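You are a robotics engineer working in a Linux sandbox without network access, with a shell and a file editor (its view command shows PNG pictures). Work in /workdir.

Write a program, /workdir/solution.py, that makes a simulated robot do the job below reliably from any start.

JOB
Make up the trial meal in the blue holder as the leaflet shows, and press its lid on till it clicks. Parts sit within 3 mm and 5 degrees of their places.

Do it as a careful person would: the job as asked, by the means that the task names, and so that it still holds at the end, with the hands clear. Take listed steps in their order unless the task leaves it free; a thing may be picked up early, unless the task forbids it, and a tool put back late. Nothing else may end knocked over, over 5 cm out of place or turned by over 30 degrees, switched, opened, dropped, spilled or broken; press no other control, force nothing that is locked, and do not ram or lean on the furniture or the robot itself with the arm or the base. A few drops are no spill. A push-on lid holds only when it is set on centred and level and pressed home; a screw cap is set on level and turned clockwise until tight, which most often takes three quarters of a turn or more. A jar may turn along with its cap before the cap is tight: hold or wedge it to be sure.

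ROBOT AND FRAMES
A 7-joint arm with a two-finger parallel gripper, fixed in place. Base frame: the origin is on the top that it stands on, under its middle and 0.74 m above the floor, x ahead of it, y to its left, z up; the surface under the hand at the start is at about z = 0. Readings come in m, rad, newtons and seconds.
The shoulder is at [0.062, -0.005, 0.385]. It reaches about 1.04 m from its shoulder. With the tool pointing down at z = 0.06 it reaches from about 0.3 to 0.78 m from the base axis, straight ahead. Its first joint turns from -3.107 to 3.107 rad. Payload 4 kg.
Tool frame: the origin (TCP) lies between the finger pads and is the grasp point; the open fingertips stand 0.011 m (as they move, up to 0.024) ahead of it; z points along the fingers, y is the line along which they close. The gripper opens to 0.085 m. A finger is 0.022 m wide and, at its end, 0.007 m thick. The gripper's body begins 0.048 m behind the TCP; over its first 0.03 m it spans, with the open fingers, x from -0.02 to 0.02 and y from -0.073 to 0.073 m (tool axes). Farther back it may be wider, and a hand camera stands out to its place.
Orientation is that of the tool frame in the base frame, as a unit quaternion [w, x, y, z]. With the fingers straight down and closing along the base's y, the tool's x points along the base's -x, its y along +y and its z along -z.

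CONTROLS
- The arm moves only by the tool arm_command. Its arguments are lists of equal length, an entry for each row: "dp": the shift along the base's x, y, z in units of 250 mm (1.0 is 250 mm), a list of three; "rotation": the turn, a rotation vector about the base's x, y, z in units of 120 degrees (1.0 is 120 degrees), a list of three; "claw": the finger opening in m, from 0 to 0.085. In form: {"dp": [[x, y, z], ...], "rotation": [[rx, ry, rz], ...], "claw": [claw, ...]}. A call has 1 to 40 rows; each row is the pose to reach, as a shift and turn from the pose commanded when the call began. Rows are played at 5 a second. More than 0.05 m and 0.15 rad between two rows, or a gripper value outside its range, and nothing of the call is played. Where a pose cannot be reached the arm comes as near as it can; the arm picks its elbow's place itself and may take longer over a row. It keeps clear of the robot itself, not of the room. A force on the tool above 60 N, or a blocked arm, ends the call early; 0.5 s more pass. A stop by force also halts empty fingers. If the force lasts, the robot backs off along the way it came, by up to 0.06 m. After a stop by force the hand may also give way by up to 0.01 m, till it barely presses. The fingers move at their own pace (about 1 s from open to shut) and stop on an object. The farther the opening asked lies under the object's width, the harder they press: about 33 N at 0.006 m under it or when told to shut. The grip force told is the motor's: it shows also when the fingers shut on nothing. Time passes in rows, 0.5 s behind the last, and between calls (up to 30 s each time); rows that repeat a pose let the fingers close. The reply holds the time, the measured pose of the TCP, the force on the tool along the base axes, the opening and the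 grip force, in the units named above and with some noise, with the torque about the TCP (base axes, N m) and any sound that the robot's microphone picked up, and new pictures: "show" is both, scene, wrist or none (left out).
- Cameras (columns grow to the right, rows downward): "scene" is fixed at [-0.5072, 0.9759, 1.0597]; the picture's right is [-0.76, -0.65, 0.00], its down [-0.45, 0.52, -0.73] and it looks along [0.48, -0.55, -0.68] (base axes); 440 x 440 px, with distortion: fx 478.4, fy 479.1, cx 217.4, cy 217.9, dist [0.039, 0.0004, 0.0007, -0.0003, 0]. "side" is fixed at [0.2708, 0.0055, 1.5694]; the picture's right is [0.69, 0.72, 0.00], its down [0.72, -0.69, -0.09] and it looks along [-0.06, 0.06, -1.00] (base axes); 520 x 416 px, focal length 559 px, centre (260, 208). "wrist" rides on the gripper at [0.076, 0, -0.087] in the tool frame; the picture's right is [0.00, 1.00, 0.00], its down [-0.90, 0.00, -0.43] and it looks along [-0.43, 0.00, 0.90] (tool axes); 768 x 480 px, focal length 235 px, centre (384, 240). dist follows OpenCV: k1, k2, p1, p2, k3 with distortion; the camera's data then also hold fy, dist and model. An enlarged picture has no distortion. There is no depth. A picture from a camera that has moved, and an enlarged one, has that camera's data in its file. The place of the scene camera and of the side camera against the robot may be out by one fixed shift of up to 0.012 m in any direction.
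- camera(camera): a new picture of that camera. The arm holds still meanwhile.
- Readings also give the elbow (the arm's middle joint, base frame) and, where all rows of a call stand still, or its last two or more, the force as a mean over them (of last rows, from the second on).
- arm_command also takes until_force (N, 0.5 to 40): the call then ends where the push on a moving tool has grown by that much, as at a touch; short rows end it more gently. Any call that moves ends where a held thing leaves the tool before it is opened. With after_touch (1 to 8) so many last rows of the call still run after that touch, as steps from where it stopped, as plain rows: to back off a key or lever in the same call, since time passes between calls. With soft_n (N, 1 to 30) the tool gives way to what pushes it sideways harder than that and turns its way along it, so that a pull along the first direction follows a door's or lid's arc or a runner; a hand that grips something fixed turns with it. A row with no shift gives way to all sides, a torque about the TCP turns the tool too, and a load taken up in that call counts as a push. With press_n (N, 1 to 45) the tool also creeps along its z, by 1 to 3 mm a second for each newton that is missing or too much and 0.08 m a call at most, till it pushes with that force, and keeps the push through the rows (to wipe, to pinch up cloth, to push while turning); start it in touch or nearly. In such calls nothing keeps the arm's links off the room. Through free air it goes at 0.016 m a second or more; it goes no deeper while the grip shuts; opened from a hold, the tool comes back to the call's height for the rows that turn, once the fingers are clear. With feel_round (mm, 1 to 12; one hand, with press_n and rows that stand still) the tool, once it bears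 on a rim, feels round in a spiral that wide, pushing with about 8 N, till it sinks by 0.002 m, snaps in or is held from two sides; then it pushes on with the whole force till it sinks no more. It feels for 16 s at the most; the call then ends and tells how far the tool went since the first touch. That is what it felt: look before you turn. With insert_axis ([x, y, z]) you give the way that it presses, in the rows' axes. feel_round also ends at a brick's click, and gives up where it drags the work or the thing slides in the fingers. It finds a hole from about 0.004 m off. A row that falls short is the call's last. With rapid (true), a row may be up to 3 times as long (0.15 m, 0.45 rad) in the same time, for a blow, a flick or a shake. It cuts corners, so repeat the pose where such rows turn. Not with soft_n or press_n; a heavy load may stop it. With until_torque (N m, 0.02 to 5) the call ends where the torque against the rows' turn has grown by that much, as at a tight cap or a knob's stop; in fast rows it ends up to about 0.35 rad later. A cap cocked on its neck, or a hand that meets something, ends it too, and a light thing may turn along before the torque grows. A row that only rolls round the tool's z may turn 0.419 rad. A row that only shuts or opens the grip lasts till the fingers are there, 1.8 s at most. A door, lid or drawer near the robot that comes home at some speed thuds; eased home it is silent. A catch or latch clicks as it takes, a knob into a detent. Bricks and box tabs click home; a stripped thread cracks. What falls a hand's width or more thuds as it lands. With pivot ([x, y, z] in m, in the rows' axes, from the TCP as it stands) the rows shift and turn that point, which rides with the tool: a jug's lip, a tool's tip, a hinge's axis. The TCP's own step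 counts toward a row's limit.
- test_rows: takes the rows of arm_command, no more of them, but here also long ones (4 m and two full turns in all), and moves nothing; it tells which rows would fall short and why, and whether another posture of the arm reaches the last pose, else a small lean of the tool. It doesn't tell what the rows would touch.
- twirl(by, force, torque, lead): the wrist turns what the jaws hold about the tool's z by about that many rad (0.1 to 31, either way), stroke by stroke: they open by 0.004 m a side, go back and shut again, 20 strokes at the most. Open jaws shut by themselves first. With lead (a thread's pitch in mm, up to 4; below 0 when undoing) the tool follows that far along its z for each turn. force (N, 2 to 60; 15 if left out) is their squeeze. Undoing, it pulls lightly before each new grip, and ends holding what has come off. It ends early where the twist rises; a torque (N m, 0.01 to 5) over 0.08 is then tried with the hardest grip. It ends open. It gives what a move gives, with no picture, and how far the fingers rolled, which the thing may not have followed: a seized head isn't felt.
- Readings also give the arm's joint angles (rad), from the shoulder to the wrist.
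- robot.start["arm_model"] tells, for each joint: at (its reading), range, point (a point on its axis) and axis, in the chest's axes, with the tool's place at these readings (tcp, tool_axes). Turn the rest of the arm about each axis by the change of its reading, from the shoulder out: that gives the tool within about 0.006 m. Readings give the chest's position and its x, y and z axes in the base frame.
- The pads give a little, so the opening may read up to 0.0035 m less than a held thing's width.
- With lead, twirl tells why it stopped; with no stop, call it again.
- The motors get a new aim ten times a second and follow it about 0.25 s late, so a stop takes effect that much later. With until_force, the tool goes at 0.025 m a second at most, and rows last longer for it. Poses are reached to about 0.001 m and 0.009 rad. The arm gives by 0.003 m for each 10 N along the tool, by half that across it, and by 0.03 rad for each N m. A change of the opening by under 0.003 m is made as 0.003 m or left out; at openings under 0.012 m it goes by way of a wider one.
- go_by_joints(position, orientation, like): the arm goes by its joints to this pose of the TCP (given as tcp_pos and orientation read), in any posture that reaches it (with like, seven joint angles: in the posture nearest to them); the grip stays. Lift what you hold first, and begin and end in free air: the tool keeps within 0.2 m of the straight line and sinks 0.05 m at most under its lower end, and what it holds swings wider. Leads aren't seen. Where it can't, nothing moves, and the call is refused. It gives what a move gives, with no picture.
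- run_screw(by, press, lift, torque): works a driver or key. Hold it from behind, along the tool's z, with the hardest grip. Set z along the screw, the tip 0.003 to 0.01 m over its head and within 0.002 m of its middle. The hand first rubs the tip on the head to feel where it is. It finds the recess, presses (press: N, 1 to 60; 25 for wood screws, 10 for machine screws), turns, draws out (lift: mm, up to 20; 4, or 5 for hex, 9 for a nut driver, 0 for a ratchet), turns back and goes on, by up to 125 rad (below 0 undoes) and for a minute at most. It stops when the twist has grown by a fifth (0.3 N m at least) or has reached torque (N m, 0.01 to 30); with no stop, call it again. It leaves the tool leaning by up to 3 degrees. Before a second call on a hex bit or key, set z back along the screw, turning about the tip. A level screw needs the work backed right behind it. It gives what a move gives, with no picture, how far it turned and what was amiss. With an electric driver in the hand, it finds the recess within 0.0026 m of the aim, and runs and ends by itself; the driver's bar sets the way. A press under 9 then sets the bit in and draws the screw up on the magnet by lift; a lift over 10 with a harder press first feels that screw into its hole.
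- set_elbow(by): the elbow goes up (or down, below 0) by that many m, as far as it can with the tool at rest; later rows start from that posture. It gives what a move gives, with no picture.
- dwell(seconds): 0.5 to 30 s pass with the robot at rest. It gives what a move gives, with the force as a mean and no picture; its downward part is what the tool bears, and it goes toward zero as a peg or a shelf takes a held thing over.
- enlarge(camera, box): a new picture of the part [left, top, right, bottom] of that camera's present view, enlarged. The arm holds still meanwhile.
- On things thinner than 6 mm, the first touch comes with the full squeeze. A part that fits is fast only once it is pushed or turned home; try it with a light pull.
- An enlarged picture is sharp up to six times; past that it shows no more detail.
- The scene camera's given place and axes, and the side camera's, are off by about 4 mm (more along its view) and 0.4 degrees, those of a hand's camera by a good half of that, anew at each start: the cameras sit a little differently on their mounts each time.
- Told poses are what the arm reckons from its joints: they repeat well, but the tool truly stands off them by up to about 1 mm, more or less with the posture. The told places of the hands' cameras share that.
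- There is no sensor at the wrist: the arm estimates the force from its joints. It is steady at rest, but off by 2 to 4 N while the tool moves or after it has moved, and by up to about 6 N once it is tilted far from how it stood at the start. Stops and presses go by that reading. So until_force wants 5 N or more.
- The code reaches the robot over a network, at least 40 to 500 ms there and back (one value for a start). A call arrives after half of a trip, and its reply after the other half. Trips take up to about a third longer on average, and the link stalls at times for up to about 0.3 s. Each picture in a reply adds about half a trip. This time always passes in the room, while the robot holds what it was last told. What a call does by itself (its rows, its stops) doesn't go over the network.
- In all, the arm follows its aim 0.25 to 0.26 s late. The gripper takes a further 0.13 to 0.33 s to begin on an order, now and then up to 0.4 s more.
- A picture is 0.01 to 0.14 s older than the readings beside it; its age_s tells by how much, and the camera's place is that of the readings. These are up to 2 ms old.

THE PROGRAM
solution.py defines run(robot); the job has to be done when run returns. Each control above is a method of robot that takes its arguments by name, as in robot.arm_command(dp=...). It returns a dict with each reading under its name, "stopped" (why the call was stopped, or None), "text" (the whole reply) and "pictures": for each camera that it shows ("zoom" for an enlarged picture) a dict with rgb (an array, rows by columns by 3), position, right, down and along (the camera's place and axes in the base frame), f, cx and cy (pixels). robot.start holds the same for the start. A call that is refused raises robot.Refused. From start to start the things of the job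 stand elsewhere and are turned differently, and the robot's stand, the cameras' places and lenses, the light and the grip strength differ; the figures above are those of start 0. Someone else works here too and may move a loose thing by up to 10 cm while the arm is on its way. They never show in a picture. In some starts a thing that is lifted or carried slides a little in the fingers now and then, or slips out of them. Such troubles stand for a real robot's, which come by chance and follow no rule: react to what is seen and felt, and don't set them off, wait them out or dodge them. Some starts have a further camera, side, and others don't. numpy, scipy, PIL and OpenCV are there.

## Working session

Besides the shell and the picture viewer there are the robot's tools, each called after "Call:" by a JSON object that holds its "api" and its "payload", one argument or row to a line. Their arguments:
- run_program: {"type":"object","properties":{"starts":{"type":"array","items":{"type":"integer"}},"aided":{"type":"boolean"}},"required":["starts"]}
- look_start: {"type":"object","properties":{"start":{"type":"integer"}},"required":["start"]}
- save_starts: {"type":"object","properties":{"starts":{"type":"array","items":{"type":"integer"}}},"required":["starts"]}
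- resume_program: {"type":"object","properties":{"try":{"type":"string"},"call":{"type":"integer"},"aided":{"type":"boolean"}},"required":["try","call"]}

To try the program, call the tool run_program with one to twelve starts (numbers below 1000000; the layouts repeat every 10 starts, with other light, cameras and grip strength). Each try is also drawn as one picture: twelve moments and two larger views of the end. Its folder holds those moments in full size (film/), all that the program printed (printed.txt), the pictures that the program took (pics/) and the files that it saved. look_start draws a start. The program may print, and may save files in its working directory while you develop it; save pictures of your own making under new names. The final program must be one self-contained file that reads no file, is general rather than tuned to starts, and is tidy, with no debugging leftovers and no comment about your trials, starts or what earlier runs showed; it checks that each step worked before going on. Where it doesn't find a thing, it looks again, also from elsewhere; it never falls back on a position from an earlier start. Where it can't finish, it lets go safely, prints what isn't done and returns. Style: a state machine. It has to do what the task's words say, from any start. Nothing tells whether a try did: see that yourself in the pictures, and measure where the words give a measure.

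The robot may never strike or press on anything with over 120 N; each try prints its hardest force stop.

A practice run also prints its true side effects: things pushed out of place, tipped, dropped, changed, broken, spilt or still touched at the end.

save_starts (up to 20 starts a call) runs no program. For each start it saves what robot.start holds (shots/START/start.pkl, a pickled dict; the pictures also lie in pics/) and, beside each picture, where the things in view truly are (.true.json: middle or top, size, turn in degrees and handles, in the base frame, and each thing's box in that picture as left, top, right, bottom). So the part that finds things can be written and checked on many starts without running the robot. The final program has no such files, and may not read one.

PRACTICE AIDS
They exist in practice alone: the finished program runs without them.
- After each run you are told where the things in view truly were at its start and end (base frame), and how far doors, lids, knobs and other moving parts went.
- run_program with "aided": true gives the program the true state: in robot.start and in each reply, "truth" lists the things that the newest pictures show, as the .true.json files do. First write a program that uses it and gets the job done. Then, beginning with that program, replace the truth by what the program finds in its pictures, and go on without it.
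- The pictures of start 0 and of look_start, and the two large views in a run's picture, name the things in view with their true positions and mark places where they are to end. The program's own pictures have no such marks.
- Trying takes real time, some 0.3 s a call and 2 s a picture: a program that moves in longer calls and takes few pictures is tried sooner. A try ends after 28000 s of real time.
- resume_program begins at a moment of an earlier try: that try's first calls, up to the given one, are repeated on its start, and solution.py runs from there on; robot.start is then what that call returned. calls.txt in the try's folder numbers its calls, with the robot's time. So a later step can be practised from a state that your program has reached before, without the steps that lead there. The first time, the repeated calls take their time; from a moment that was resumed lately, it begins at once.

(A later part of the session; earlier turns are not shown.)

```bash
cd /workdir && cat src/7_job.py
```

```text
# ------------------------------------------------------------------------------------ the job

CARRY_HEIGHT = 0.058    # of the underside of what is carried
HOVER_HEIGHT = 0.07     # of the empty fingertips between things
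TOLERANCE = 0.003
GOOD, FAIR, POOR = 0.0015, 0.0019, 0.0025   # errors of place, by the trouble that they are worth
SWEEP = ((60, -15), (25, -15), (-10, -15), (-45, -15), (-80, -15), (-120, -8),
         (-85, 3), (-35, 3), (15, 3), (50, 3), (80, -3))    # bearings and leans, in degrees
MOST_STEPS, MOST_TROUBLES, MOST_SEARCHES = 500, 30, 4
MOST_SHOVES, MOST_TRIES = 3, 14     # without effect, and in all for one slot


class Job:
    """A state machine: each state is a method that returns the next one, or None at the end."""

    def __init__(self, robot):
        self.robot, self.arm, self.camera = robot, Arm(robot), Camera(robot.start)
        self.scene = Scene()
        self.seated = self.closed = False
        self.piece = self.slot = None       # the chosen piece, and where it belongs
        self.spot = None        # where in the tray it is let go, or is shoved to
        self.load = None        # what the hand holds
        self.carried = self.origin = None   # the tray or the lid on its way, and where it lay
        self.way = []           # poses, with points in sight and views, over the way that it goes
        self.lost_at = None     # about where the hand last lost its load
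        self.missed = None      # where the tray or the lid last failed to show under the hand
        self.overview = None    # the latest view of the seated tray
        self.searches, self.tries = 0, Counter()

    # ---- moving and looking

    def way_to(self, goal):
        """Rows that lead to the goal, or None; a twisted arm is first put straight."""
        arm, solids = self.arm, self.scene.solids()
        _, _, swing, _, twist, wrist, _ = arm.reading["joint angles"]
        twisted = abs(twist) > 1.6 or wrist * abs(np.sin(twist)) < -0.1
        if twisted and apart(goal, arm.at) > 0.01:
            arm.play(arm.line(raised(arm.pose, max(0.005, 0.13 - arm.at[2]))))
            bearing, distance, z, roll = polar(arm.pose)[:4]
            upright = unpolar([bearing, max(distance, 0.26), max(z, 0.18), roll, 0, 0])
            free = reachable(upright) and clearance(upright, self.balls(), solids) > 0.02
            arm.straighten(upright if free else arm.pose)
        elif abs(swing) > 0.6 and arm.at[2] > 0.17:
            arm.straighten(arm.pose)
        return route(arm.pose, goal, self.balls(), solids)

    def balls(self):
        balls = hand_balls(max(self.arm.opening, self.arm.claw))
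        return balls if self.load is None else np.r_[balls, self.load.balls()]

    def move(self, goal, exact=False):
        rows = self.way_to(goal)
        if rows is None:
            raise Trouble("there is no free way for the hand")
        self.arm.follow(rows, exact)
        if self.load is not None and not self.arm.holds:
            raise Trouble("the hand has lost what it held")

    def descend(self, goal, short=0.0):
        """Go straight down to a pose, or at most so far short of it, feeling for what is there."""
        if self.arm.touch(goal) and self.arm.tcp[2] > goal[2] + short:
            self.scene.blocked.append(goal)
            raise Trouble("the fingers met something on their way down")

    def let_go(self, width):
        self.arm.grip(width)
        self.load = self.carried = None
        self.arm.rise(max(0.012, HOVER_HEIGHT + tip(width) - self.arm.at[2]))

    def enlarged(self, box):
        reply = self.robot.enlarge(camera="wrist", box=[int(edge) for edge in box])
        return View(reply["pictures"]["zoom"], self.camera)

    def picture(self, points):
        """An enlarged picture of the hand camera that holds these points."""
        pixels = camera_pixels(self.arm.pose, points)
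        return self.enlarged([*pixels.min(0).clip(0, CAMERA_SIZE - 24),
                              *pixels.max(0).clip(24, CAMERA_SIZE)])

    def look(self, points, eye):
        """Bring the camera as near to eye as it gets with the points in sight; take a picture."""
        poses = self.scene.viewpoints(points, eye, self.arm.pose, self.balls())
        for pose in itertools.islice(poses, 5):
            rows = self.way_to(pose)
            if rows is not None:
                self.arm.follow(rows)
                return self.picture(points)
        raise Trouble("there is no place to look from")

    def sweep(self):
        """Pictures of the whole table from high above it."""
        views = []
        for bearing, lean in np.radians(SWEEP):
            eye = put((0.45, 0, 0.62), [SHOULDER[0], 0, 0, bearing])
            self.move(poses_with(CAMERA_AT, eye, [bearing], [lean])[0])
            views.append(self.enlarged([172, 0, 596, FINGER_ROW]))
        return views

    def loose_on(self, plan, close):
        """The pieces that show on a plan, but for those in the seated tray."""
        return [piece for piece in recognise(find_pieces(plan, close), self.scene.loose)
                if not (self.seated and self.scene.in_holder(piece))]

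    def refresh(self, views, centre, half):
        """Bring the list of loose food up to date round a place; returns what shows there."""
        scene = self.scene
        plan = Plan(views, np.r_[centre[:2], 0.024, 0], (half + 0.035,) * 2, 0.0015)
        seen = [piece for piece in self.loose_on(plan, close=True)
                if apart(piece.foot, centre) < half]
        others = [piece for piece in scene.loose if apart(piece.foot, centre) > half - 0.01]
        scene.loose = seen + apart_from(seen, others)
        return seen

    def slide(self):
        """How far the piece in the fingers seems to have slid along the pads."""
        arm, food = self.arm, self.piece.food
        middle = arm.at + arm.axes @ self.load.foot + UP * food.height / 2
        view = self.picture(around(middle, food.radius + 0.016))

        def shape(values):
            return view.tcp + self.load.slid(*values).points() @ view.tool_axes.T

        def between_pads(points):
            return np.abs((points - view.tcp) @ view.tool_axes[:, 1]) < 0.75 * food.radius

        values, fit = fit_body([view], shape, [0.0], stages_for(food.signal),
                               prior=lambda values: values / 0.002, usable=between_pads)
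        return values[0] * (fit > 0.4)

    # ---- states: getting to know the table

    def begin(self):
        """Find the holder and the leaflet behind it."""
        scene = self.scene
        self.arm.rise(0.42 - self.arm.at[2])
        views = self.sweep()
        self.camera.white = white_of(views)
        plan = Plan(views, np.array([0.25, 0, 0.018, 0]), (0.55, 0.7), 0.003)
        holder = find_slab(plan, HOLDER, "blue", (0.06, 0.04))
        if holder is None:
            raise Trouble("the holder is not in sight")
        holder[3] += np.pi * (local(SHOULDER, holder)[1] > 0)
        scene.leaflet = find_leaflet(views, holder)
        if scene.leaflet is None:
            raise Trouble("the leaflet is not in sight")
        close = self.calibrate(holder)
        self.take_stock(views, close=False)
        self.refresh(close, scene.holder[:3], 0.1)
        return self.decide

    def calibrate(self, holder):
        """Find the holder exactly, and with it how the camera sits on the hand."""
        bearing, distance = polar(holder)[:2]
        views = []
        for roll in (1.5, -1.5, 0.0):
            self.move(unpolar([bearing, max(distance, 0.24), 0.2, roll, 0, 0]))
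            views.append(self.picture(put(HOLDER * [1.15, 1.2, 1], holder)))
        self.arm.grip(0.0)
        fingers = self.enlarged([320, 220, 448, 300])
        self.arm.grip(OPEN)
        holder, fit = fit_holder(views, fingers, holder)
        if fit < 0.5:
            self.camera.error = np.zeros(6)
            raise Trouble("the holder does not show clearly")
        self.scene.holder = holder
        return views

    def take_stock(self, views, close):
        """Map the table from the views; returns the state to go on with."""
        scene = self.scene
        scene.table, plan = (Plan(views, raised(scene.holder, z), WORK_AREA, 0.0025, scene.blinds())
                             for z in (0.005, 0.024))
        seen = self.loose_on(plan, close)
        unseen = [replace(piece, score=min(piece.score, DOUBTFUL)) for piece in scene.loose
                  if piece.food is RICE and not close]      # rice need not show from afar
        scene.loose = seen + apart_from(seen, unseen)
        if not self.seated:
            scene.tray = find_slab(plan, TRAY, "dark", (0.77, 0.72, 0.66, 0.58))
        trays = [place for place in (scene.holder, scene.tray) if place is not None]
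        scene.mats, scene.lid = find_mats(scene.table), find_lid(scene.table, trays)
        return self.inspect if self.seated else self.decide

    def survey(self):
        """Look over the whole table again."""
        return self.take_stock(self.sweep(), close=False)

    def search(self):
        """Look over the table from close by, patch by patch."""
        views = []
        for column, u in enumerate(np.linspace(-0.54, 0.54, 7)):
            for v in np.array([-0.36, -0.18, 0, 0.18, 0.36])[::1 - column % 2 * 2]:
                centre = put((u, v, 0.012), self.scene.holder)
                with suppress(Trouble):
                    if apart(centre, SHOULDER) > 0.12:
                        views.append(self.look(around(centre, 0.11), centre + UP * 0.28))
        return self.take_stock(views, close=True) if views else self.survey

    def seek(self, name):
        """The state that looks for a missing thing, by turns from afar and from close by."""
        self.searches += 1
        print(f"looking for the {name}")
        if self.searches > MOST_SEARCHES:
            return self.finish
        return self.survey if self.searches % 2 else self.search

    def decide(self):
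        """Choose the next step, in the leaflet's order."""
        scene = self.scene
        self.piece = self.slot = None
        if not self.seated:
            self.piece = next(filter(scene.in_holder, scene.loose), None)
            return self.fetch_food if self.piece else self.fetch_tray
        unknown = [piece for piece in scene.inside if not piece.sure]
        if unknown:
            self.piece = max(unknown, key=scene.out_of_place)
            return self.examine
        for food in RECIPE:
            filling = sorted(enumerate(scene.filling(food)), key=lambda item: item[1][1] is None)
            for number, (self.slot, self.piece) in filling:
                if self.piece is None:
                    return self.choose_piece(food)
                step = self.put_right(number)
                if step:
                    self.tries[food, number] += 1
                    return step
        self.piece = self.slot = None
        return self.fetch_lid

    def choose_piece(self, food):
        """Pieces that are awkward to reach go first, while the tray leaves the hand most room."""
        stock = [piece for piece in self.scene.loose
                 if piece.may_be(food) and (piece.score > DOUBTFUL or not piece.attempts)]
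        if not self.scene.has_room(Piece(food, self.slot), self.slot, 0.005):
            return self.seek(f"room for a {food.name}")
        if not stock:
            return self.seek(food.name)

        def merit(piece):
            plain = (piece.food is food) + 100 * min(piece.score, DOUBTFUL)
            return plain + abs(apart(piece.foot, SHOULDER) - 0.45) - piece.attempts

        self.piece = max(stock, key=merit)
        self.piece.food = food
        return self.fetch_food

    def put_right(self, number):
        """The state that mends the place of the chosen piece in the tray, if one is called for."""
        piece, tries = self.piece, self.tries[self.piece.food, number]
        error = apart(piece.foot, self.slot)
        if error < (GOOD if tries < MOST_SHOVES else FAIR) or tries >= MOST_TRIES:
            return None
        further = 0.0006 * min(piece.attempts, MOST_SHOVES)     # for one that has not followed
        aim = self.slot + (self.slot - piece.foot) * further / error
        shove, stuck = self.scene.shove(piece, aim), piece.attempts > MOST_SHOVES
        step = self.take_out() if error > POOR and (stuck or not shove) else None
        if shove and not step:
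            self.spot, step = aim, self.nudge
        return step

    def take_out(self):
        """The state that takes the chosen piece from the tray, or makes room for that; or None."""
        scene, piece, now = self.scene, self.piece, self.arm.pose
        just_failed = piece.attempts > MOST_SHOVES and piece.attempts % 2 == 0
        if not just_failed and scene.grasp(piece, now, ALL_LEANS):
            return self.fetch_food
        self.spot = scene.staging(piece, now)
        if self.spot is not None:
            return self.nudge
        piece.attempts += MOST_SHOVES
        return self.fetch_food if scene.grasp(piece, now, ALL_LEANS) else None

    # ---- states: the tray

    def still_there(self, flat, place):
        """Whether the tray or the lid, just under the hand, shows at its place."""
        def past_fingers(points):
            return camera_pixels(self.arm.pose, points)[..., 1] < FINGER_ROW

        return rim_shows(self.picture(put(flat.body * 1.15, place)), flat, place, past_fingers)

    def watch_way(self, origin):
        """Take pictures of the way from there to the holder, by which to find what falls on it."""
        ends = np.array([origin[:3], self.scene.holder[:3]])
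        points, self.way = np.concatenate([around(end, 0.14) for end in ends]), []
        for eye in ends.mean(0) + rings((0.11, 0.38), count=3):
            with suppress(Trouble):
                view = self.look(points, eye)
                self.way.append((self.arm.pose, points, view))

    def take_flat(self, flat, place, goals):
        """Take the tray or the lid, and note what the hand holds."""
        arm, fallen = self.arm, self.carried is not None
        grasp = self.scene.grasp_flat(flat, place, goals)
        if grasp is None:
            raise Trouble(f"there is no room for the fingers at the {flat.name}")
        arm.grip(flat.width + 0.024)
        above = np.r_[put(UP * (HOVER_HEIGHT - 0.012), np.r_[grasp[:3], place[3:]]), grasp[3:]]
        self.move(above, exact=True)
        found_again = fallen or self.missed is not None and apart(self.missed, place) < TOLERANCE
        if not found_again and not self.still_there(flat, place):
            self.missed = place
            raise Trouble(f"the {flat.name} does not show where it was")
        self.descend(grasp, 0.006 * fallen)
        if abs(arm.grip(0.0) - flat.width) > 0.003:
            raise Trouble(f"the fingers did not shut on the {flat.name}")
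        self.load, self.searches = Load.taken(flat.body, place, arm.measured), 0
        self.carried, self.origin = flat, self.origin if fallen else place
< truncated lines 308-313 >
...es < MOST_SEARCHES else ():
            self.move(pose)
            pairs.append((before, self.picture(points)))
        place, fit = find_fallen(pairs, flat, self.lost_at) if pairs else (None, 0)
        if fit < 0.3:
            self.carried, self.searches = None, 0
            return self.survey
        self.take_flat(flat, place, [self.origin])
        self.arm.rise(0.06)
        return self.put_aside

    def lower_flat(self, goal):
        """Lower the tray or the lid onto its goal; returns by how much the hand stopped short."""
        arm, home = self.arm, self.load.pose_for(goal)
        self.move(raised(home, 0.042))
        arm.follow(arm.line(raised(home, 0.026)), exact=True)
        arm.touch(raised(home, -0.005))
        return arm.tcp[2] - home[2]

    def fetch_tray(self):
        scene = self.scene
        if scene.tray is None:
            return self.seek("tray")
        self.watch_way(scene.tray)
        view = self.look(put(TRAY * [1.2, 1.3, 1], scene.tray), scene.tray[:3] + UP * 0.27)
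        tray, fit = fit_flat([view], FLAT_TRAY, scene.tray, (0.015, 0.006, 0.002))
        if fit < 0.7:
            return self.seek("tray")
        scene.tray = tray_way_round([view], tray)
        self.take_flat(FLAT_TRAY, scene.tray, [raised(scene.holder, HOLDER_FLOOR)])
        scene.tray = None
        self.arm.rise(0.05)
        return self.seat_tray

    def seat_tray(self):
        goal = raised(self.scene.holder, HOLDER_FLOOR)
        for _ in range(3):
            if self.lower_flat(goal) < 0.0105:
                self.let_go(0.02)
                self.scene.tray, self.seated = goal, True
                return self.inspect
            self.arm.rise(0.03)
        raise Trouble("the tray does not go into the holder")

    def inspect(self):
        """Look at the tray in the holder and at what lies in it."""
        scene = self.scene
        view = self.look(put(TRAY * [1.25, 1.4, 1], scene.tray), scene.tray[:3] + UP * 0.27)
        tray, fit = fit_flat([view], FLAT_TRAY, scene.tray, (0.005, 0.002))
        if fit < 0.5 or apart(tray, scene.holder) > 0.004:
            self.tries["tray"] += 1
            self.seated = bool(scene.inside) and self.tries["tray"] < MOST_SEARCHES
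            if scene.inside and not self.seated:
                return self.finish
            raise Trouble("the tray does not sit in the holder")
        before, scene.inside = scene.inside, recognise(find_contents([view], tray), scene.inside)
        for piece in scene.inside:
            piece.foot[2] = tray[2] + TRAY_FLOOR
            piece.foot = fit_piece([view], piece, [(piece.food.on_black, 0.005),
                                                   ("colour", 0.0025)]).foot
            old = min(before, key=lambda other: apart(other.foot, piece.foot), default=piece)
            piece.sure &= apart(old.foot, piece.foot) < 0.006
            piece.attempts = old.attempts * (apart(old.foot, piece.foot) < 0.012)
        scene.tray, self.overview = tray, view
        return self.decide

    def examine(self):
        """Find from all sides what an unexpected piece in the tray is, and how it lies."""
        scene, piece, views = self.scene, self.piece, [self.overview]
        for offset in rings((0.06, 0.19), count=4):
            with suppress(Trouble):
                views.append(self.look(around(piece.foot + UP * 0.025, piece.food.radius + 0.03),
                                       put(offset, np.r_[piece.foot, scene.tray[3]])))
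        sight = views[0].eye - piece.middle
        feet = piece.foot + np.outer([0.002, 0.016, 0.03], sight / sight[2])
        found = identify(views, piece, feet, piece.foot[2:], stages_for(piece.food.on_black))
        piece.food, piece.foot, piece.tilt = found.food, found.foot, found.tilt
        piece.sure = scene.lies_flat(piece)
        if found.score < 0.25:      # a glint on the tray, not a piece
            scene.inside.remove(piece)
        if piece.sure or piece not in scene.inside:
            return self.decide
        self.tries["strays"] += 1
        return self.tries["strays"] < 2 * MOST_TRIES and self.take_out() or self.finish

    # ---- states: the food

    def plan_grasp(self):
        """Choose where in the tray the piece is let go, if it can go there, and how to take it."""
        scene, piece, now = self.scene, self.piece, self.arm.pose
        if self.slot is not None and not np.any(piece.tilt):
            self.spot = scene.landing(piece, self.slot)
            grasp = scene.grasp(piece, now, LEANS, self.spot)
            if grasp:
                return grasp
        self.spot, grasp = None, scene.grasp(piece, now, ALL_LEANS)
        if not grasp:
            raise Trouble(f"there is no room for the fingers at a {piece.food.name}")
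        return grasp

    def measure(self, views):
        """Find from two views what the chosen piece on the table is, and just how it lies."""
        piece = self.piece
        if not shows(views[-1], piece):
            raise Trouble(f"a {piece.food.name} is not where it was")
        levels = [HOLDER_FLOOR] if self.scene.in_holder(piece) else [0, MAT_TOP]
        found = identify(views, piece, [piece.foot], levels, stages_for(piece.food.signal))
        if found.score < 0.45:
            raise Trouble(f"a {piece.food.name} does not show clearly")
        piece.food, piece.foot, piece.tilt, piece.sure = found.food, found.foot, found.tilt, True

    def fetch_food(self):
        """Take the chosen piece; one on the table is first looked at from two places."""
        arm, scene, piece, food = self.arm, self.scene, self.piece, self.piece.food
        on_table = piece in scene.loose
        if on_table:
            first = self.look(around(piece.middle, 0.045), piece.foot + UP * 0.2)
            seen = [near for near in self.refresh([first], piece.foot, 0.06) if near.may_be(food)]
            if not seen:
                moved = piece.score > DOUBTFUL and self.seated and not self.searches
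                return self.seek(food.name) if moved else self.decide
            piece = self.piece = min(seen, key=lambda other: apart(other.foot, piece.foot))
            piece.food, piece.foot[2] = food, MAT_TOP / 2
            piece.foot = fit_piece([first], piece, stages_for(food.signal)).foot
        grasp, width, arm.claw = self.plan_grasp()
        for _ in range(3):
            hover = raised(grasp, max(0.04, HOVER_HEIGHT + tip(arm.claw) - grasp[2]))
            self.move(hover)
            if not on_table:
                break
            self.measure([first, self.picture(around(piece.middle, food.radius + 0.014))])
            if piece.food is not food:
                return self.decide
            grasp, width, arm.claw = self.plan_grasp()
            if np.abs(wrap(grasp[3:] - hover[3:])).max() < 0.3:
                break
        self.move(raised(grasp, food.height + 0.005 if on_table else 0.035), exact=True)
        self.descend(grasp, 0.005 * (not on_table and piece.attempts > MOST_SHOVES))
        arm.pinch(food, width)
        if not arm.holds:
            raise Trouble(f"the fingers did not shut on a {food.name}")
        for pieces in (scene.loose, scene.inside):
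            pieces[:] = [other for other in pieces if other is not piece]
        self.load = Load.taken(piece.body - piece.foot, np.r_[piece.foot, 0], arm.measured)
        self.load.foot[1], self.searches = 0, 0     # the fingers have centred it
        arm.rise(max(0.02, CARRY_HEIGHT - piece.body[:, 2].min()))
        if self.spot is not None:
            return self.place_food
        self.load = self.load.leaning(righting(piece, grasp)[0])
        return self.put_aside

    def carry_food(self, spot):
        """Bring the piece over a spot; returns the pose at which to let it go, and its cost."""
        release, cost = self.scene.release(self.piece, self.load, spot)
        if not np.isfinite(cost):
            raise Trouble("there is no room to let go")
        foot = release[:3] + hand_axes(release) @ self.load.foot
        self.move(raised(release, max(0.012, CARRY_HEIGHT - foot[2])), exact=True)
        return release

    def place_food(self):
        """Put the piece into the tray; one that has slid in the fingers is first taken anew."""
        arm, scene, food = self.arm, self.scene, self.piece.food
        release = self.carry_food(self.spot)
        slide = self.slide()
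        if abs(slide) > 0.0022:
            return self.put_aside
        self.load = self.load.slid(slide / 2)
        release[:3] -= hand_axes(release)[:, 0] * slide / 2
        arm.touch(release)
        self.let_go(2 * food.radius + LET_GO)
        scene.inside.append(Piece(food, self.spot, sure=True))
        return self.inspect

    def put_aside(self):
        """Set down on the table whatever the hand holds."""
        arm, scene, piece = self.arm, self.scene, self.piece
        if piece is None:
            home = self.load.pose_for(self.origin)
            self.move(raised(home, 0.05))
            arm.touch(raised(home, -0.005))
            self.let_go(0.045)
            return self.survey
        spot = scene.free_spot(piece.food.radius)
        arm.touch(self.carry_food(spot))
        self.let_go(2 * piece.food.radius + 0.012)
        scene.loose.append(Piece(piece.food, spot, sure=True))
        return self.inspect if self.seated else self.decide

    def nudge(self):
        """Shift the chosen piece to its spot without lifting it."""
        arm = self.arm
        first, last, away, width = self.scene.shove(self.piece, self.spot)
        arm.grip(width)
        self.move(raised(first, HOVER_HEIGHT + tip(width) - first[2]))
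        arm.follow(arm.line(raised(first, 0.028)), exact=True)
        self.descend(raised(first, 0.004))
        arm.play(raised(first, [0.002, 0.001, 0, 0]))
        arm.touch(last, 8.0, 0.0015)
        self.piece.attempts += 1
        moved = replace(self.piece, foot=self.spot)
        if self.slot is not None and apart(self.spot, self.slot) < TOLERANCE:
            moved.attempts = 0
        self.scene.inside.append(moved)     # the next look tells which of the two it is
        arm.play(raised(away, [0, 0, 0.001, 0.003, 0.008]))
        self.let_go(width)
        return self.inspect

    # ---- states: the lid

    def fetch_lid(self):
        scene = self.scene
        if scene.lid is None:
            return self.seek("lid")
        self.watch_way(scene.lid)
        points = put(LID_RIM * [1.2, 1.3, 1], scene.lid)
        views = [self.look(points, put((u, 0, 0.27), scene.lid)) for u in (0.06, -0.06)]
        lid, fit = fit_flat(views, FLAT_LID, scene.lid, (0.012, 0.006))
        if fit < 0.5:
            return self.seek("lid")
        scene.lid = lid
        goals = [raised(scene.tray, LID_SEAT) + [0, 0, 0, yaw] for yaw in (0, np.pi)]
        self.take_flat(FLAT_LID, lid, goals)
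        scene.lid = None
        self.arm.rise(0.06)
        return self.press_lid

    def press_lid(self):
        """Press the lid till it clicks; one that stays up on the rim is set on anew."""
        arm, scene = self.arm, self.scene
        goals = [raised(scene.tray, LID_SEAT) + [0, 0, 0, yaw] for yaw in (0, np.pi)]
        goal = min(goals, key=lambda goal: strain(self.load.pose_for(goal))
                   + 9 * ~reachable(self.load.pose_for(goal)))
        arm.clicked = down = False
        for force in (20, 25, 30):
            if not down and self.lower_flat(goal) > 0.018:
                raise Trouble("something is in the way of the lid")
            arm.touch(raised(arm.pose, -0.015), force, 0.002)
            if not arm.clicked:     # it bears on the rim: feel round for where it sinks
                arm.play([arm.pose] * 10, press_n=force, feel_round=4, insert_axis=[0, 0, -1])
                arm.take_measured()
            down = arm.tcp[2] - self.load.pose_for(goal)[2] < 0.003
            if arm.clicked:
                break
            if not down:
                arm.rise(0.03)
        if not (arm.clicked or down):
            raise Trouble("the lid does not go on")
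        self.let_go(0.045)
        scene.lid = goal
        return self.check_lid

    def check_lid(self):
        """See that the lid, with the hand off it, sits squarely on the tray."""
        scene = self.scene
        view = self.look(put(LID_RIM * [1.2, 1.3, 1], scene.lid), scene.lid[:3] + UP * 0.25)
        lid, fit = fit_flat([view], FLAT_LID, scene.lid, (0.006, 0.004))
        self.closed = self.arm.clicked and fit > 0.4 and apart(lid, scene.tray) < TOLERANCE
        return self.finish

    # ---- states: trouble, and the end

    def recover(self):
        """Get the hand clear and empty, and look at the table anew."""
        arm = self.arm
        if self.load is not None and arm.holds:
            arm.play(arm.line(raised(arm.pose, 0.02)))
            return self.put_aside
        if self.piece:
            self.piece.attempts += 1
        if self.load is not None:
            self.lost_at = np.r_[arm.at[:2], HOLDER_TOP, arm.pose[3] + self.load.yaw]
        if self.load is not None or arm.holds:
            arm.grip(min(arm.opening + 0.009, OPEN))
        self.load = None
        arm.play(arm.line(raised(arm.pose, max(0.01, 0.12 - arm.at[2]))))
        if self.scene.holder is None:
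            return self.begin
        return self.retrieve if self.carried else self.survey

    def finish(self):
        """Let go of anything held, and tell what is not done."""
        arm = self.arm
        if self.load is not None and arm.holds:
            with suppress(Trouble):
                arm.touch(raised(arm.pose, 0.015 - arm.at[2]))
            arm.grip(min(arm.opening + 0.01, OPEN))
        arm.play(arm.line(raised(arm.pose, max(0.0, 0.16 - arm.at[2]))))
        self.report()

    def report(self):
        undone = [] if self.seated else ["the tray is not in the holder with the meal in it"]
        for food in RECIPE if self.seated else ():
            for slot, piece in self.scene.filling(food):
                if piece is None:
                    undone.append(f"a {food.name} is missing")
                elif apart(piece.foot, slot) > TOLERANCE:
                    undone.append(f"a {food.name} lies {1000 * apart(piece.foot, slot):.1f} mm off")
        if not self.closed:
            undone.append("the lid is not pressed home")
        print(f"Not done: {'; '.join(undone)}." if undone else "The meal is made up and closed.")


def run(robot):
    job = Job(robot)
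    state, troubles, steps = job.begin, 0, 0
    while state is not None:
        steps += 1
        if troubles >= MOST_TROUBLES or steps > MOST_STEPS:
            state = job.finish
        try:
            state = state()
        except (Trouble, robot.Refused) as trouble:
            print(f"{state.__name__}: {trouble}")
            if state == job.finish:
                return job.report()
            state, troubles = job.recover, troubles + 1
```

```bash
cd /workdir && cat src/5_motion.py; cat dev/build.sh; ls dev | head -100 | tr '\n' ' '
```

```text
# ------------------------------------------------------------------------------------- motion

SHOULDER = np.array([0.06, 0.0, 0.385])
UPPER_ARM, FOREARM, HAND_LENGTH = 0.4208, 0.3143, 0.3095
OPEN = 0.085
DOWNWARD = np.array([1, -1, -1])    # takes level axes to those of a hand that points down
STAND = corners((0.11, 0.17, 0.07), (0.11, 0.17, 0.10)) + [0.01, 0.04, 0]
ROBOT = [Solid((0.01, 0.04, 0.085), (0.11, 0.17, 0.021), radius=0.006),     # plate of the stand
         Solid((0.01, 0.0, 0.0), (0, 0, 0.07), radius=0.115),               # its pedestal
         Solid((0.06, 0.0, 0.2), (0, 0, 0.25), radius=0.07),                # the arm's foot
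         Solid((-0.045, 0.175, 0.5), (0, 0, 0.4), radius=0.045)]            # the mast


class Trouble(Exception):
    """A step did not go as it should."""


def tip(width):
    """How far the fingertips stand ahead of the TCP at this opening."""
    return np.sqrt(0.05715 ** 2 - (width / 2 - 0.006) ** 2) - 0.03315


def hand_balls(width):
    """Balls (x, y, z, radius) in tool axes that stand for the hand at this opening."""
    pad, end = width / 2, tip(width)
    finger = [(x, pad + y, end - z, 0.0) for x in np.linspace(-0.011, 0.011, 7)
              for y, z in ((0, 0), (0.0065, 0), (0.0132, 0.010), (0.0132, 0.020))]
    side = finger + [(0, pad + 0.008, end - 0.028, 0.012), (0, pad + 0.020, end - 0.046, 0.016),
                     (0, pad / 2 + 0.036, -0.052, 0.020), (0, 0.050, -0.076, 0.022),
                     (0, 0.018, -0.068, 0.022), (0.045, 0.022, -0.157, 0.038)]
    middle = [(0, 0, -0.112, 0.042), (-0.030, 0, -0.102, 0.030), (0.082, 0, -0.092, 0.021),
              (0.066, 0, -0.120, 0.028), (0, 0, -0.17, 0.05), (0, 0, -0.23, 0.05),
              (0, 0, -0.30, 0.058)]
    return np.array(side + [(x, -y, z, r) for x, y, z, r in side] + middle)


def hand_axes(poses):
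    """The tool's axes, as columns, at these poses."""
    return np.ascontiguousarray(turn(*np.moveaxis(np.asarray(poses), -1, 0)[3:])) * DOWNWARD


def polar(poses):
    """Poses by bearing and distance from the arm's axis, with a roll against that for heading."""
    x, y, z, heading, *tilt = np.moveaxis(np.asarray(poses), -1, 0)
    bearing = np.arctan2(y, x - SHOULDER[0])
    return np.stack([bearing, np.hypot(y, x - SHOULDER[0]), z, wrap(heading - bearing), *tilt], -1)


def unpolar(states):
    bearing, distance, z, roll, *tilt = np.moveaxis(np.asarray(states), -1, 0)
    return np.stack([SHOULDER[0] + distance * np.cos(bearing), distance * np.sin(bearing), z,
                     bearing + roll, *tilt], -1)


def poses_with(tool_point, targets, headings, leans):
    """All poses, for the given headings and leans, that bring a tool point to a target."""
    targets = np.reshape(targets, (-1, 3))
    which, heading, lean = (a.ravel() for a in np.meshgrid(range(len(targets)), headings, leans))
    poses = np.c_[targets[which], heading, lean, 0 * lean]
    poses[:, :3] -= hand_axes(poses) @ tool_point
    return poses


def posture(poses):
    """Joint angles for these poses with the elbow upright (rough, where the wrist is straight)."""
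    axes = hand_axes(poses)
    x, y, z = np.moveaxis(poses[..., :3] - HAND_LENGTH * axes[..., 2] - SHOULDER, -1, 0)
    bearing, span = np.arctan2(y, x), np.sqrt(x * x + y * y + z * z)
    elbow = np.arccos(((span ** 2 - UPPER_ARM ** 2 - FOREARM ** 2)
                       / (2 * UPPER_ARM * FOREARM)).clip(-1, 1))
    shoulder = np.arccos(z / span) - np.arctan2(FOREARM * np.sin(elbow),
                                                UPPER_ARM + FOREARM * np.cos(elbow))

    def turned(a, b, angle):
        cos, sin = np.cos(angle)[..., None], np.sin(angle)[..., None]
        return cos * a + sin * b, cos * b - sin * a

    # The tool's axes as seen from each link in turn.
    outward, aside = turned(axes[..., 0, :], axes[..., 1, :], bearing)
    along, across = turned(axes[..., 2, :], outward, shoulder + elbow)
    twist = np.arctan(aside[..., 2] * across[..., 2] / (across[..., 2] ** 2 + 0.01))
    across, aside = turned(across, aside, twist)
    wrist = np.arctan2(across[..., 2], along[..., 2])
    roll = np.arctan2(aside[..., 0], -aside[..., 1])
    return np.stack([bearing, shoulder, 0 * bearing, elbow, -twist, wrist, roll], -1)


def reachable(poses, spare=0.0, most_roll=2.8):
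    """Whether the arm gets to these poses, with so many radians to spare at its joints."""
    _, _, _, elbow, _, wrist, roll = np.moveaxis(posture(poses), -1, 0)
    return ((elbow > 0.22 + 2 * spare) & (elbow < 2.51 - spare) & (np.abs(wrist) < 2.0 - spare)
            & (np.abs(roll) < most_roll - spare) & (np.abs(polar(poses)[..., 3]) < 2.8 - spare))


def liftable(poses, by):
    """Whether the arm gets to these poses, and straight up from them by so much."""
    return reachable(poses, 0.015) & reachable(raised(poses, by), 0.015)


def clearance(poses, balls, solids):
    """Least distance of the balls, riding with the tool, from the table and the solids."""
    points = poses[..., None, :3] + balls[:, :3] @ np.swapaxes(hand_axes(poses), -1, -2)
    gaps = points[..., 2] - balls[:, 3]
    lowest = gaps.reshape(-1, len(balls)).min(0, initial=np.inf)
    for solid in solids:
        low = lowest < solid.top + 0.02
        gaps[..., low] = np.minimum(gaps[..., low],
                                    solid.distance(points[..., low, :]) - balls[low, 3])
    return gaps.min(-1)


def rows_through(stations, step=0.036):
    """Poses a row apart along polar stations, with a gentle start and stop."""
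    stations = np.array(stations)
    legs = np.diff(stations, axis=0)
    sweep = legs[:, 0] * np.maximum(stations[1:, 1], stations[:-1, 1])
    shifts = np.linalg.norm([sweep, legs[:, 1], legs[:, 2]], axis=0) / step
    turns = np.hypot(legs[:, 0] + legs[:, 3], np.hypot(legs[:, 4], legs[:, 5]))
    turns = np.maximum(turns, np.abs(legs[:, 0])) / 0.125
    marks = np.r_[0, np.cumsum(np.maximum(shifts, turns) + 1e-6)]
    count = np.arange(1, np.ceil(marks[-1]) + 3)
    pace = np.minimum(np.minimum(count, count[::-1]) / 3 + 0.1, 1).cumsum()
    return unpolar(np.array([np.interp(pace / pace[-1] * marks[-1], marks, column)
                             for column in stations.T]).T)


def route(start, goal, balls, solids):
    """Rows of the shortest way found from start to goal that keeps the balls off the solids."""
    a, b = polar(start), polar(goal)
    needed = min(0.004, clearance(np.array([start, goal]), balls, solids).min() - 0.001)
    ways = [[a, b]] + [[a, a + swing, b + swing, b]
                       for swing in np.outer([-0.25, -0.12, 0.12, 0.25], np.eye(6)[0])]
    for distance, rise in itertools.product((None, 0.3, 0.38, 0.48), (0, 0.05, 0.12, 0.22, 0.32)):
        def via(state, roll=None):
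            return np.array([state[0], distance or state[1], max(state[2], min(a[2], b[2]) + rise),
                             state[3] if roll is None else roll, *state[4:]])

        ways += [[a, via(a), b], [a, via(b), b], [a, via((a + b) / 2), b], [a, via(a), via(b), b],
                 [a, via(a, b[3]), b], [a, via(b, a[3]), b], [a, via(a), via(b, a[3]), via(b), b],
                 [a, via(a), via(a, b[3]), via(b), b]]
    for way in sorted(ways, key=lambda way: len(rows_through(way, 0.02))
                      + 60 * max(state[2] for state in way) + len(way)):
        rows = rows_through(way, 0.015)
        if (reachable(rows, most_roll=3.0) | ~reachable(start)).all() \
                and clearance(rows, balls, solids).min() >= needed:
            return rows_through(way)
    return None


class Arm:
    """Plays poses as rows, and keeps track of the pose that is commanded."""

    def __init__(self, robot):
        self.robot, self.claw, self.reading = robot, OPEN, robot.start
        self.clicked = False    # whether a click has been heard since this was cleared
        self.stiffness = 0.0    # of the jaws, as felt on the last firm thing between them
        self.take_measured()

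    def take_measured(self):
        self.at, self.axes = self.tcp, rotation_of(self.reading)

    @property
    def tcp(self):
        return np.array(self.reading["tcp_pos"])

    @property
    def pose(self):
        return np.r_[self.at, angles_of(self.axes * DOWNWARD)]

    @property
    def measured(self):
        return np.r_[self.tcp, self.pose[3:]]

    @property
    def opening(self):
        return self.reading["gripper_width"]

    @property
    def holds(self):
        return self.reading["grip_force"] > 1.0 and self.opening > 0.002

    def play(self, poses, **options):
        """Play the poses; returns why the robot stopped early, or None."""
        poses = np.array(poses)
        while len(poses):
            axes = hand_axes(poses[:40])
            turns = Rotation.from_matrix(axes @ self.axes.T).as_rotvec()
            count = np.r_[np.linalg.norm(turns, axis=1) > 2.8, True].argmax()
            self.reading = self.robot.arm_command(
                dp=((poses[:count, :3] - self.at) / 0.25).tolist(),
                rotation=(turns[:count] / np.radians(120)).tolist(),
                claw=[float(self.claw)] * count, **options)
            self.at, self.axes, poses = poses[count - 1, :3], axes[count - 1], poses[count:]
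            heard = str(self.reading.get("heard"))
            self.clicked |= "snap" in heard or "click" in heard
            if self.reading["stopped"] or "out of reach" in self.reading["text"]:
                self.take_measured()
                return self.reading["stopped"] or "out of reach"
        return None

    def follow(self, rows, exact=False):
        """Play rows through free air, and make sure that the hand has got to the last."""
        goal = rows[-1]
        for _ in range(3):
            stopped = self.play(list(rows) + [goal])
            if stopped:
                raise Trouble(stopped)
            turned = Rotation.from_matrix(rotation_of(self.reading) @ self.axes.T).magnitude()
            miss = max(np.linalg.norm(self.tcp - self.at), turned / 15)
            if miss < (0.0006 if exact else 0.002):
                return
            self.play([goal])
            self.take_measured()
            rows = self.line(goal)
        if miss > 0.003:
            raise Trouble("the hand does not get to its pose")

    def line(self, goal, step=0.02):
        return rows_through([polar(self.pose), polar(goal)], step)

    def rise(self, by):
        self.follow(self.line(raised(self.pose, by)))

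    def touch(self, goal, force=6.0, step=0.005):
        """Go to the goal slowly; returns whether the hand met something on the way."""
        start = self.pose
        count = int(np.linalg.norm(goal[:3] - start[:3]) / step) + 1
        change = np.r_[goal[:3] - start[:3], wrap(goal[3:] - start[3:])]
        stopped = self.play([start + change * k / count for k in range(1, count + 1)],
                            until_force=force)
        if stopped and "left the tool" in stopped:
            raise Trouble(stopped)
        return bool(stopped)

    def grip(self, width):
        """Drive the fingers to this opening; returns the one at which they come to rest."""
        self.claw = width
        for _ in range(3):
            stopped = self.play([self.pose] * 3)
            if not stopped and (self.holds or abs(self.opening - width) < 0.002):
                break
        return self.opening

    def pinch(self, food, width):
        """Shut the fingers on a piece of food of this width, as lightly as is safe.

        Stiff jaws sink further into soft food, and are asked for a little less: once they are
        near the opening asked, they drive on to it with all their force.
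        """
        sinking = np.interp(self.stiffness, (3800, 4800), (0, 0.001)) * (food is not MEATBALL)
        self.grip(width - food.squeeze - sinking)
        if not self.holds:
            self.grip(self.claw - 0.0032)
        elif food is MEATBALL:
            self.stiffness = self.reading["grip_force"] / max(self.opening - self.claw, 0.003)

    def straighten(self, pose):
        """Go to a pose close by, and get there with the elbow upright and the wrist untwisted."""
        quaternion = np.roll(Rotation.from_matrix(hand_axes(pose)).as_quat(), 1)
        try:
            self.reading = self.robot.go_by_joints(position=pose[:3].tolist(),
                                                   orientation=quaternion.tolist(),
                                                   like=posture(pose).tolist())
        except self.robot.Refused:
            return
        self.take_measured()


#!/bin/bash
# dev build (with hooks, and optionally an experiment file) or final build
cd /workdir
join() { for f in src/[0-9]*.py; do cat $f; [ $f != src/7_job.py ] && echo && echo; done | cat -s | awk 'NF==0{b++; next} {if(b){print ""; if($0 ~ /^(def |class |@|# ---)/ && prev !~ /^# ---/ || prev ~ /^    / && $0 ~ /^[A-Z#]/) print ""}; b=0; print; prev=$0}'; }
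if [ "$1" = final ]; then join > solution.py; else
{ join; cat dev/hooks.py; [ -n "$1" ] && cat $1; } > solution.py; fi
python3 -m py_compile solution.py && wc -l solution.py
a1.py a10.py a2.py a3.py a4.py a5.py a6.py a7.py a8.py a9.py b1.py b10.py b11.py b12.npy b12.py b13.py b14.py b15.py b16.py b17.py b18.py b19.py b2.py b3.py b4.py b5.py b6.py b7.py b8.py b9.py build.sh c1.py c2.py cal.pkl cal2.pkl cover.py d1.py d2.py d3.py e1.py e2.py e3.py e4.py e5.py ed.py explib.py f1.py f10.py f10_0.pkl f10_1.pkl f11.py f2.py f3.py f4.py f5.py f6.py f7.py f8.py f9.py fake.py fall.py fall2.py fall3.py final.py final_032.py final_058.py final_063.py final_066.py g1.py g2.py g3.py g4.py g5.py geo.py grips.py h1.py h2.py h3.pkl h3.py h4.py h5.pkl h5.py hooks.py judge.py leaf.py lib.py m1.py m2.py m63.py marg.py mast.py mats.pkl meta.py mk_mats.py mm.py mont.py nud.py old_whole.py order0.pkl order1.pkl 
```

```bash
cd /workdir && cat dev/hooks.py; cat dev/grips.py; dev/build.sh
```

```text
# ======================= development hooks (not part of the final program) =======================
import pickle as _pk, sys as _sys, traceback as _tb, json as _json, os as _os, time as _time
np.set_printoptions(precision=4, suppress=True, linewidth=250)
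_LOG = open('log.txt', 'w', buffering=1)
_S = dict(n=0, state='', t=0.0, job=None, truth=None)
def log(*a): print(f"{_S['t']:6.1f}", *a, file=_LOG)
class _Spy:
    def __init__(s, r): s.r = r; s.start = r.start; s.Refused = r.Refused; s.calls = 0
    def __getattr__(s, name):
        f = getattr(s.r, name)
        def call(**kw):
            s.calls += 1
            try: o = f(**kw)
            except s.Refused as e:
                log('REFUSED', name, e); raise
            _S['t'] = o.get('time_s', _S['t'])
            if 'truth' in o: _S['truth'] = o['truth']
            if name in ('arm_command', 'go_by_joints'):
                extra = {k: v for k, v in kw.items() if k not in ('dp', 'rotation', 'claw', 'like', 'position', 'orientation')}
                log(f'  #{s.calls}', name[:3], len(kw.get('dp', [])), extra or '', o['tcp_pos'], 'w', o['gripper_width'], o['grip_force'], 'F', o['wrist_force'], 'q', np.round(o['joint angles'], 2).tolist(), (o['stopped'] or '')[:70], o.get('heard', ''), 'REACH' if 'out of reach' in o['text'] else '')
            for cam, p in o.get('pictures', {}).items():
                j = _S['job']; c = j.scene; n = f"p{s.calls:04d}_{_S['state']}"
                cv2.imwrite(n + '.png', p['rgb'][..., ::-1], [cv2.IMWRITE_PNG_COMPRESSION, 1])
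                _pk.dump(dict(pic={k: v for k, v in p.items() if k != 'rgb'}, truth=o.get('truth'), shift=j.camera.shift, error=j.camera.error.copy(), white=j.camera.white, pose=j.arm.pose, width=j.arm.reading['gripper_width'],
                              food=j.piece.food.name if j.piece else None, foot=j.piece.foot.copy() if j.piece else None, slot=j.slot, spot=j.spot, load=None if j.load is None else (j.load.foot.copy(), j.load.yaw, j.load.lean),
                              holder=c.holder, tray=c.tray, lid=c.lid, leaflet=c.leaflet, t=_S['t']), open(n + '.pkl', 'wb'))
                log(f'  #{s.calls} PIC', n)
            return o
        return call
def _near(name, p):
    T = [t for t in (_S['truth'] or []) if name in t['name']]
    if not T or p is None: return ''
    t = min(T, key=lambda t: apart(t['centre'], p))
    return f"err {np.round((np.array(p[:2]) - t['centre'][:2]) * 1000, 1)} z {t['foot_top_z'][0]} tilt {t['tilt']} yaw {t['yaw']}"
def _uv(p, slot, c): return np.round(((p - slot) @ turn(c.tray[3]))[:2] * 1000, 1).tolist()
def _wrap(name):
    f = getattr(Job, name)
    def state(self):
        c = self.scene
        _S['state'], _S['job'] = name, self; log('STATE', name, (self.piece.food.name, self.piece.foot) if self.piece else ''); c0 = _time.process_time()
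        try: return f(self)
        except Trouble as e:
            log('TROUBLE', name, e); raise
        finally:
            if name in ('begin', 'survey', 'search'):
                log(' holder', c.holder, 'err', self.camera.error, 'leaflet', c.leaflet, 'tray', c.tray, 'lid', c.lid, 'mats', [(m.centre, np.round(m.half, 3)) for m in c.mats])
                for p in c.loose: log('   ', p.food.name, p.foot, round(float(p.score), 3), _near(p.food.name, p.foot))
            if name == 'inspect' and self.seated:
                log(' tray', np.round(local(c.tray[:3], c.holder)[:2] * 1000, 1), round(np.degrees(wrap(c.tray[3] - c.holder[3])), 1), _near('tray', c.tray))
                log(' inside', len(c.inside), ' '.join(f"{fd.name[0]}{k}{_uv(p.foot, s, c)}{'' if p.score > 0.6 else '?%.2f' % p.score}" for fd in RECIPE for k, (s, p) in enumerate(c.filling(fd)) if p))
            if name == 'fetch_food' and self.piece and self.load is not None:
                log(' piece', self.piece.foot, np.round(self.piece.tilt, 2), _near(self.piece.food.name, self.piece.foot), 'grip', self.arm.opening, self.arm.reading['grip_force'], 'lean', round(np.degrees(self.arm.pose[4])), 'foot', self.load and self.load.foot)
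            if _time.process_time() - c0 > 3: log(' cpu', round(_time.process_time() - c0, 1))
    state.__name__ = name
    setattr(Job, name, state)
for _n in 'retrieve begin survey search fetch_tray seat_tray inspect examine fetch_food place_food put_aside nudge fetch_lid press_lid check_lid recover finish'.split():
    if hasattr(Job, _n): _wrap(_n)
def _tap(cls, name, show):
    f = getattr(cls, name)
    def g(*a, **k):
        r = f(*a, **k); log('  ', name, show(r, *a)); return r
    setattr(cls, name, g)
_tap(Job, 'slide', lambda r, *a: np.round(r * 1000, 1))
_tap(Job, 'lower_flat', lambda r, *a: round(r * 1000, 1))
_tap(Job, 'carry_food', lambda r, j, spot: f"off {_uv(spot, j.slot, j.scene) if j.slot is not None else spot} drop {1000 * ((r[:3] + hand_axes(r) @ j.load.foot)[2] - spot[2]):.1f} hd {np.degrees(wrap(r[3] - j.scene.holder[3])):.0f} lean {np.degrees(r[4]):.0f}")
_ff = fit_flat
def fit_flat(views, flat, place, *a):
    r = _ff(views, flat, place, *a)
    if _S['state'] != 'inspect': log('   fit', flat.name, np.round((r[0] - place)[:2] * 1000, 1), round(float(r[1]), 2), _near(flat.name, r[0]))
    return r
_id = identify
def identify(views, piece, *a):
    r = _id(views, piece, *a)
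    T = [t for t in (_S['truth'] or []) if any(f.name in t['name'] for f in RECIPE)]
    t = T and min(T, key=lambda t: np.linalg.norm(t['centre'] - r.middle))
    if _S['state'] == 'examine' or np.any(r.tilt) or (t and (r.food.name not in t['name'] or apart(t['centre'], r.middle) > 0.002)):
        log('   identify', len(views), r.food.name, 'z', round(r.middle[2] * 1000), 'tilt', round(np.degrees(np.hypot(*r.tilt))), 'score', round(float(r.score), 2), *(('| truth', t['name'], 'tilt', t['tilt'], 'err', np.round((r.middle - t['centre']) * 1000), 'uv', _uv(np.array(t['centre']), _S['job'].scene.holder[:3], _S['job'].scene) if _S['job'].seated else '') if t else ()))
    return r
_run = run
def run(robot):
    try: _run(_Spy(robot))
    except Exception:
        log(_tb.format_exc()); print(_tb.format_exc()[-900:])


def resumed(robot, meta):
    """A job in the state of an earlier try (for experiments)."""
    Camera.__init__ = lambda self, start: None
    j = Job(robot); c = j.scene; _S['job'] = j
    j.camera.shift, j.camera.error, j.camera.white = (np.array(meta[k]) for k in ('shift', 'error', 'white'))
    j.camera.white = j.camera.white.astype(np.float32)
    c.holder, c.tray, c.lid, c.leaflet = (None if meta[k] is None else np.array(meta[k]) for k in ('holder', 'tray', 'lid', 'leaflet'))
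    j.seated = True; j.arm.claw = meta['width']
    return j
import sys,re
for d in sys.argv[1:]:
    L=open(d+'/log.txt').read().split('\n'); out=[]
    for i,l in enumerate(L):
        if ' piece [' in l and 'foot None' not in l:
            st=[x for x in L[:i] if 'STATE fetch_food' in x][-1]; nm=st.split("'")[1][0]
            c=[re.search(r'w ([\d.]+) ([\d.]+)',x).groups() for x in L[max(0,i-4):i] if ' arm ' in x][-2:]
            out.append(f"{nm}{float(c[0][0])*1000:.1f}/{c[0][1]}>{c[-1][1]}")
    print(d,' '.join(out))
2191 solution.py
```

Call:
{"api": "run_program", "payload": {
  "starts": [77,80],
  "aided": true
}}

```text
start 77: the program ran to its end; ended at 1808 s after 884 calls; force stops 0; side effects: none; picture: runs/067_start77/film.png
truly, at the start (base frame, m): four-part tray middle [0.506, 0.099, 0.019], turned 131.0 degrees; frozen meatball middle [0.669, 0.188, 0.025], turned -25.0 degrees; frozen meatball middle [0.334, 0.177, 0.015], turned -89.0 degrees; frozen meatball middle [0.656, 0.408, 0.015], turned 153.0 degrees; frozen meatball middle [0.591, 0.198, 0.025], turned -88.0 degrees; frozen meatball middle [0.697, 0.338, 0.015], turned -96.0 degrees; frozen meatball middle [0.728, -0.046, 0.015], turned -5.0 degrees; gravy pellet middle [-0.097, -0.152, 0.01], turned -111.0 degrees; gravy pellet middle [0.172, -0.371, 0.02], turned 22.0 degrees; gravy pellet middle [0.043, -0.253, 0.02], turned -145.0 degrees; rice portion middle [0.253, -0.497, 0.012], turned -90.0 degrees; rice portion middle [0.176, -0.554, 0.012], turned 14.0 degrees; pea portion middle [0.299, -0.388, 0.011], turned -165.0 degrees; pea portion middle [0.195, -0.452, 0.011], turned 112.0 degrees; pea portion middle [-0.085, -0.407, 0.011],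 turned -160.0 degrees; clear lid middle [0.176, -0.212, 0.013], turned -43.0 degrees
truly, at the end (base frame, m): four-part tray middle [0.311, -0.027, 0.027], turned -135.0 degrees; frozen meatball middle [0.349, -0.043, 0.027], turned -79.0 degrees; frozen meatball middle [0.372, -0.02, 0.027], turned -59.0 degrees; frozen meatball middle [0.372, 0.028, 0.027], turned 168.0 degrees; frozen meatball middle [0.349, 0.004, 0.027], turned -114.0 degrees; frozen meatball middle [0.396, 0.005, 0.027], turned -162.0 degrees; frozen meatball middle [0.325, -0.018, 0.026], turned -139.0 degrees; gravy pellet middle [0.345, 0.055, 0.021], turned -38.0 degrees; gravy pellet middle [0.32, 0.033, 0.021], turned 55.0 degrees; gravy pellet middle [0.297, 0.008, 0.021], turned -86.0 degrees; rice portion middle [0.309, -0.068, 0.024], turned -73.0 degrees; rice portion middle [0.271, -0.03, 0.024], turned 43.0 degrees; pea portion middle [0.254, -0.083, 0.023], turned -60.0 degrees; pea portion middle [0.228, -0.058, 0.023], turned -139.0 degrees; pea portion middle [0.281, -0.11, 0.023], turned 4.0 degrees; clear lid middle [0.311, -0.027, 0.052], turned 45.0 degrees
fetch_food: stopped in row 6: the held thing left the tool; the commanded pose is now the measured one
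place_food: stopped in row 10: the held thing left the tool; the commanded pose is now the measured one
nudge: the fingers met something on their way down
The meal is made up and closed.

start 80: the program ran to its end; ended at 1171 s after 563 calls; force stops 0; side effects: none; picture: runs/067_start80/film.png
truly, at the start (base frame, m): four-part tray middle [0.199, 0.423, 0.019], turned 1.0 degrees; frozen meatball middle [0.106, 0.678, 0.025], turned 57.0 degrees; frozen meatball middle [0.127, 0.619, 0.025], turned 115.0 degrees; frozen meatball middle [0.354, 0.442, 0.015], turned -57.0 degrees; frozen meatball middle [0.418, 0.423, 0.015], turned 11.0 degrees; frozen meatball middle [0.011, 0.453, 0.015], turned 4.0 degrees; frozen meatball middle [0.508, 0.543, 0.015], turned -48.0 degrees; gravy pellet middle [0.472, -0.136, 0.01], turned -159.0 degrees; gravy pellet middle [0.43, -0.189, 0.01], turned -180.0 degrees; gravy pellet middle [0.313, -0.138, 0.02], turned 14.0 degrees; rice portion middle [0.342, -0.268, 0.02], turned -29.0 degrees; rice portion middle [0.057, -0.2, 0.012], turned -4.0 degrees; pea portion middle [0.174, -0.313, 0.011], turned 148.0 degrees; pea portion middle [0.456, -0.242, 0.011], turned -39.0 degrees; pea portion middle [0.222, -0.198, 0.021], turned 122.0 degrees; clear lid middle [0.3, -0.02, 0.013], turned 0.0 degrees
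truly, at the end (base frame, m): four-part tray middle [0.239, 0.201, 0.027], turned -90.0 degrees; frozen meatball middle [0.278, 0.282, 0.027], turned -36.0 degrees; frozen meatball middle [0.278, 0.217, 0.027], turned 27.0 degrees; frozen meatball middle [0.242, 0.249, 0.027], turned -69.0 degrees; frozen meatball middle [0.278, 0.249, 0.027], turned 93.0 degrees; frozen meatball middle [0.243, 0.216, 0.027], turned -41.0 degrees; frozen meatball middle [0.244, 0.282, 0.027], turned -4.0 degrees; gravy pellet middle [0.203, 0.249, 0.021], turned -143.0 degrees; gravy pellet middle [0.204, 0.216, 0.021], turned -153.0 degrees; gravy pellet middle [0.203, 0.282, 0.021], turned 45.0 degrees; rice portion middle [0.267, 0.17, 0.024], turned 133.0 degrees; rice portion middle [0.212, 0.17, 0.024], turned 85.0 degrees; pea portion middle [0.277, 0.119, 0.023], turned -68.0 degrees; pea portion middle [0.239, 0.12, 0.023], turned 83.0 degrees; pea portion middle [0.203, 0.119, 0.023], turned -120.0 degrees; clear lid middle [0.239, 0.201, 0.052], turned 90.0 degrees
place_food: stopped in row 4: the held thing left the tool; the commanded pose is now the measured one
The meal is made up and closed.
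```

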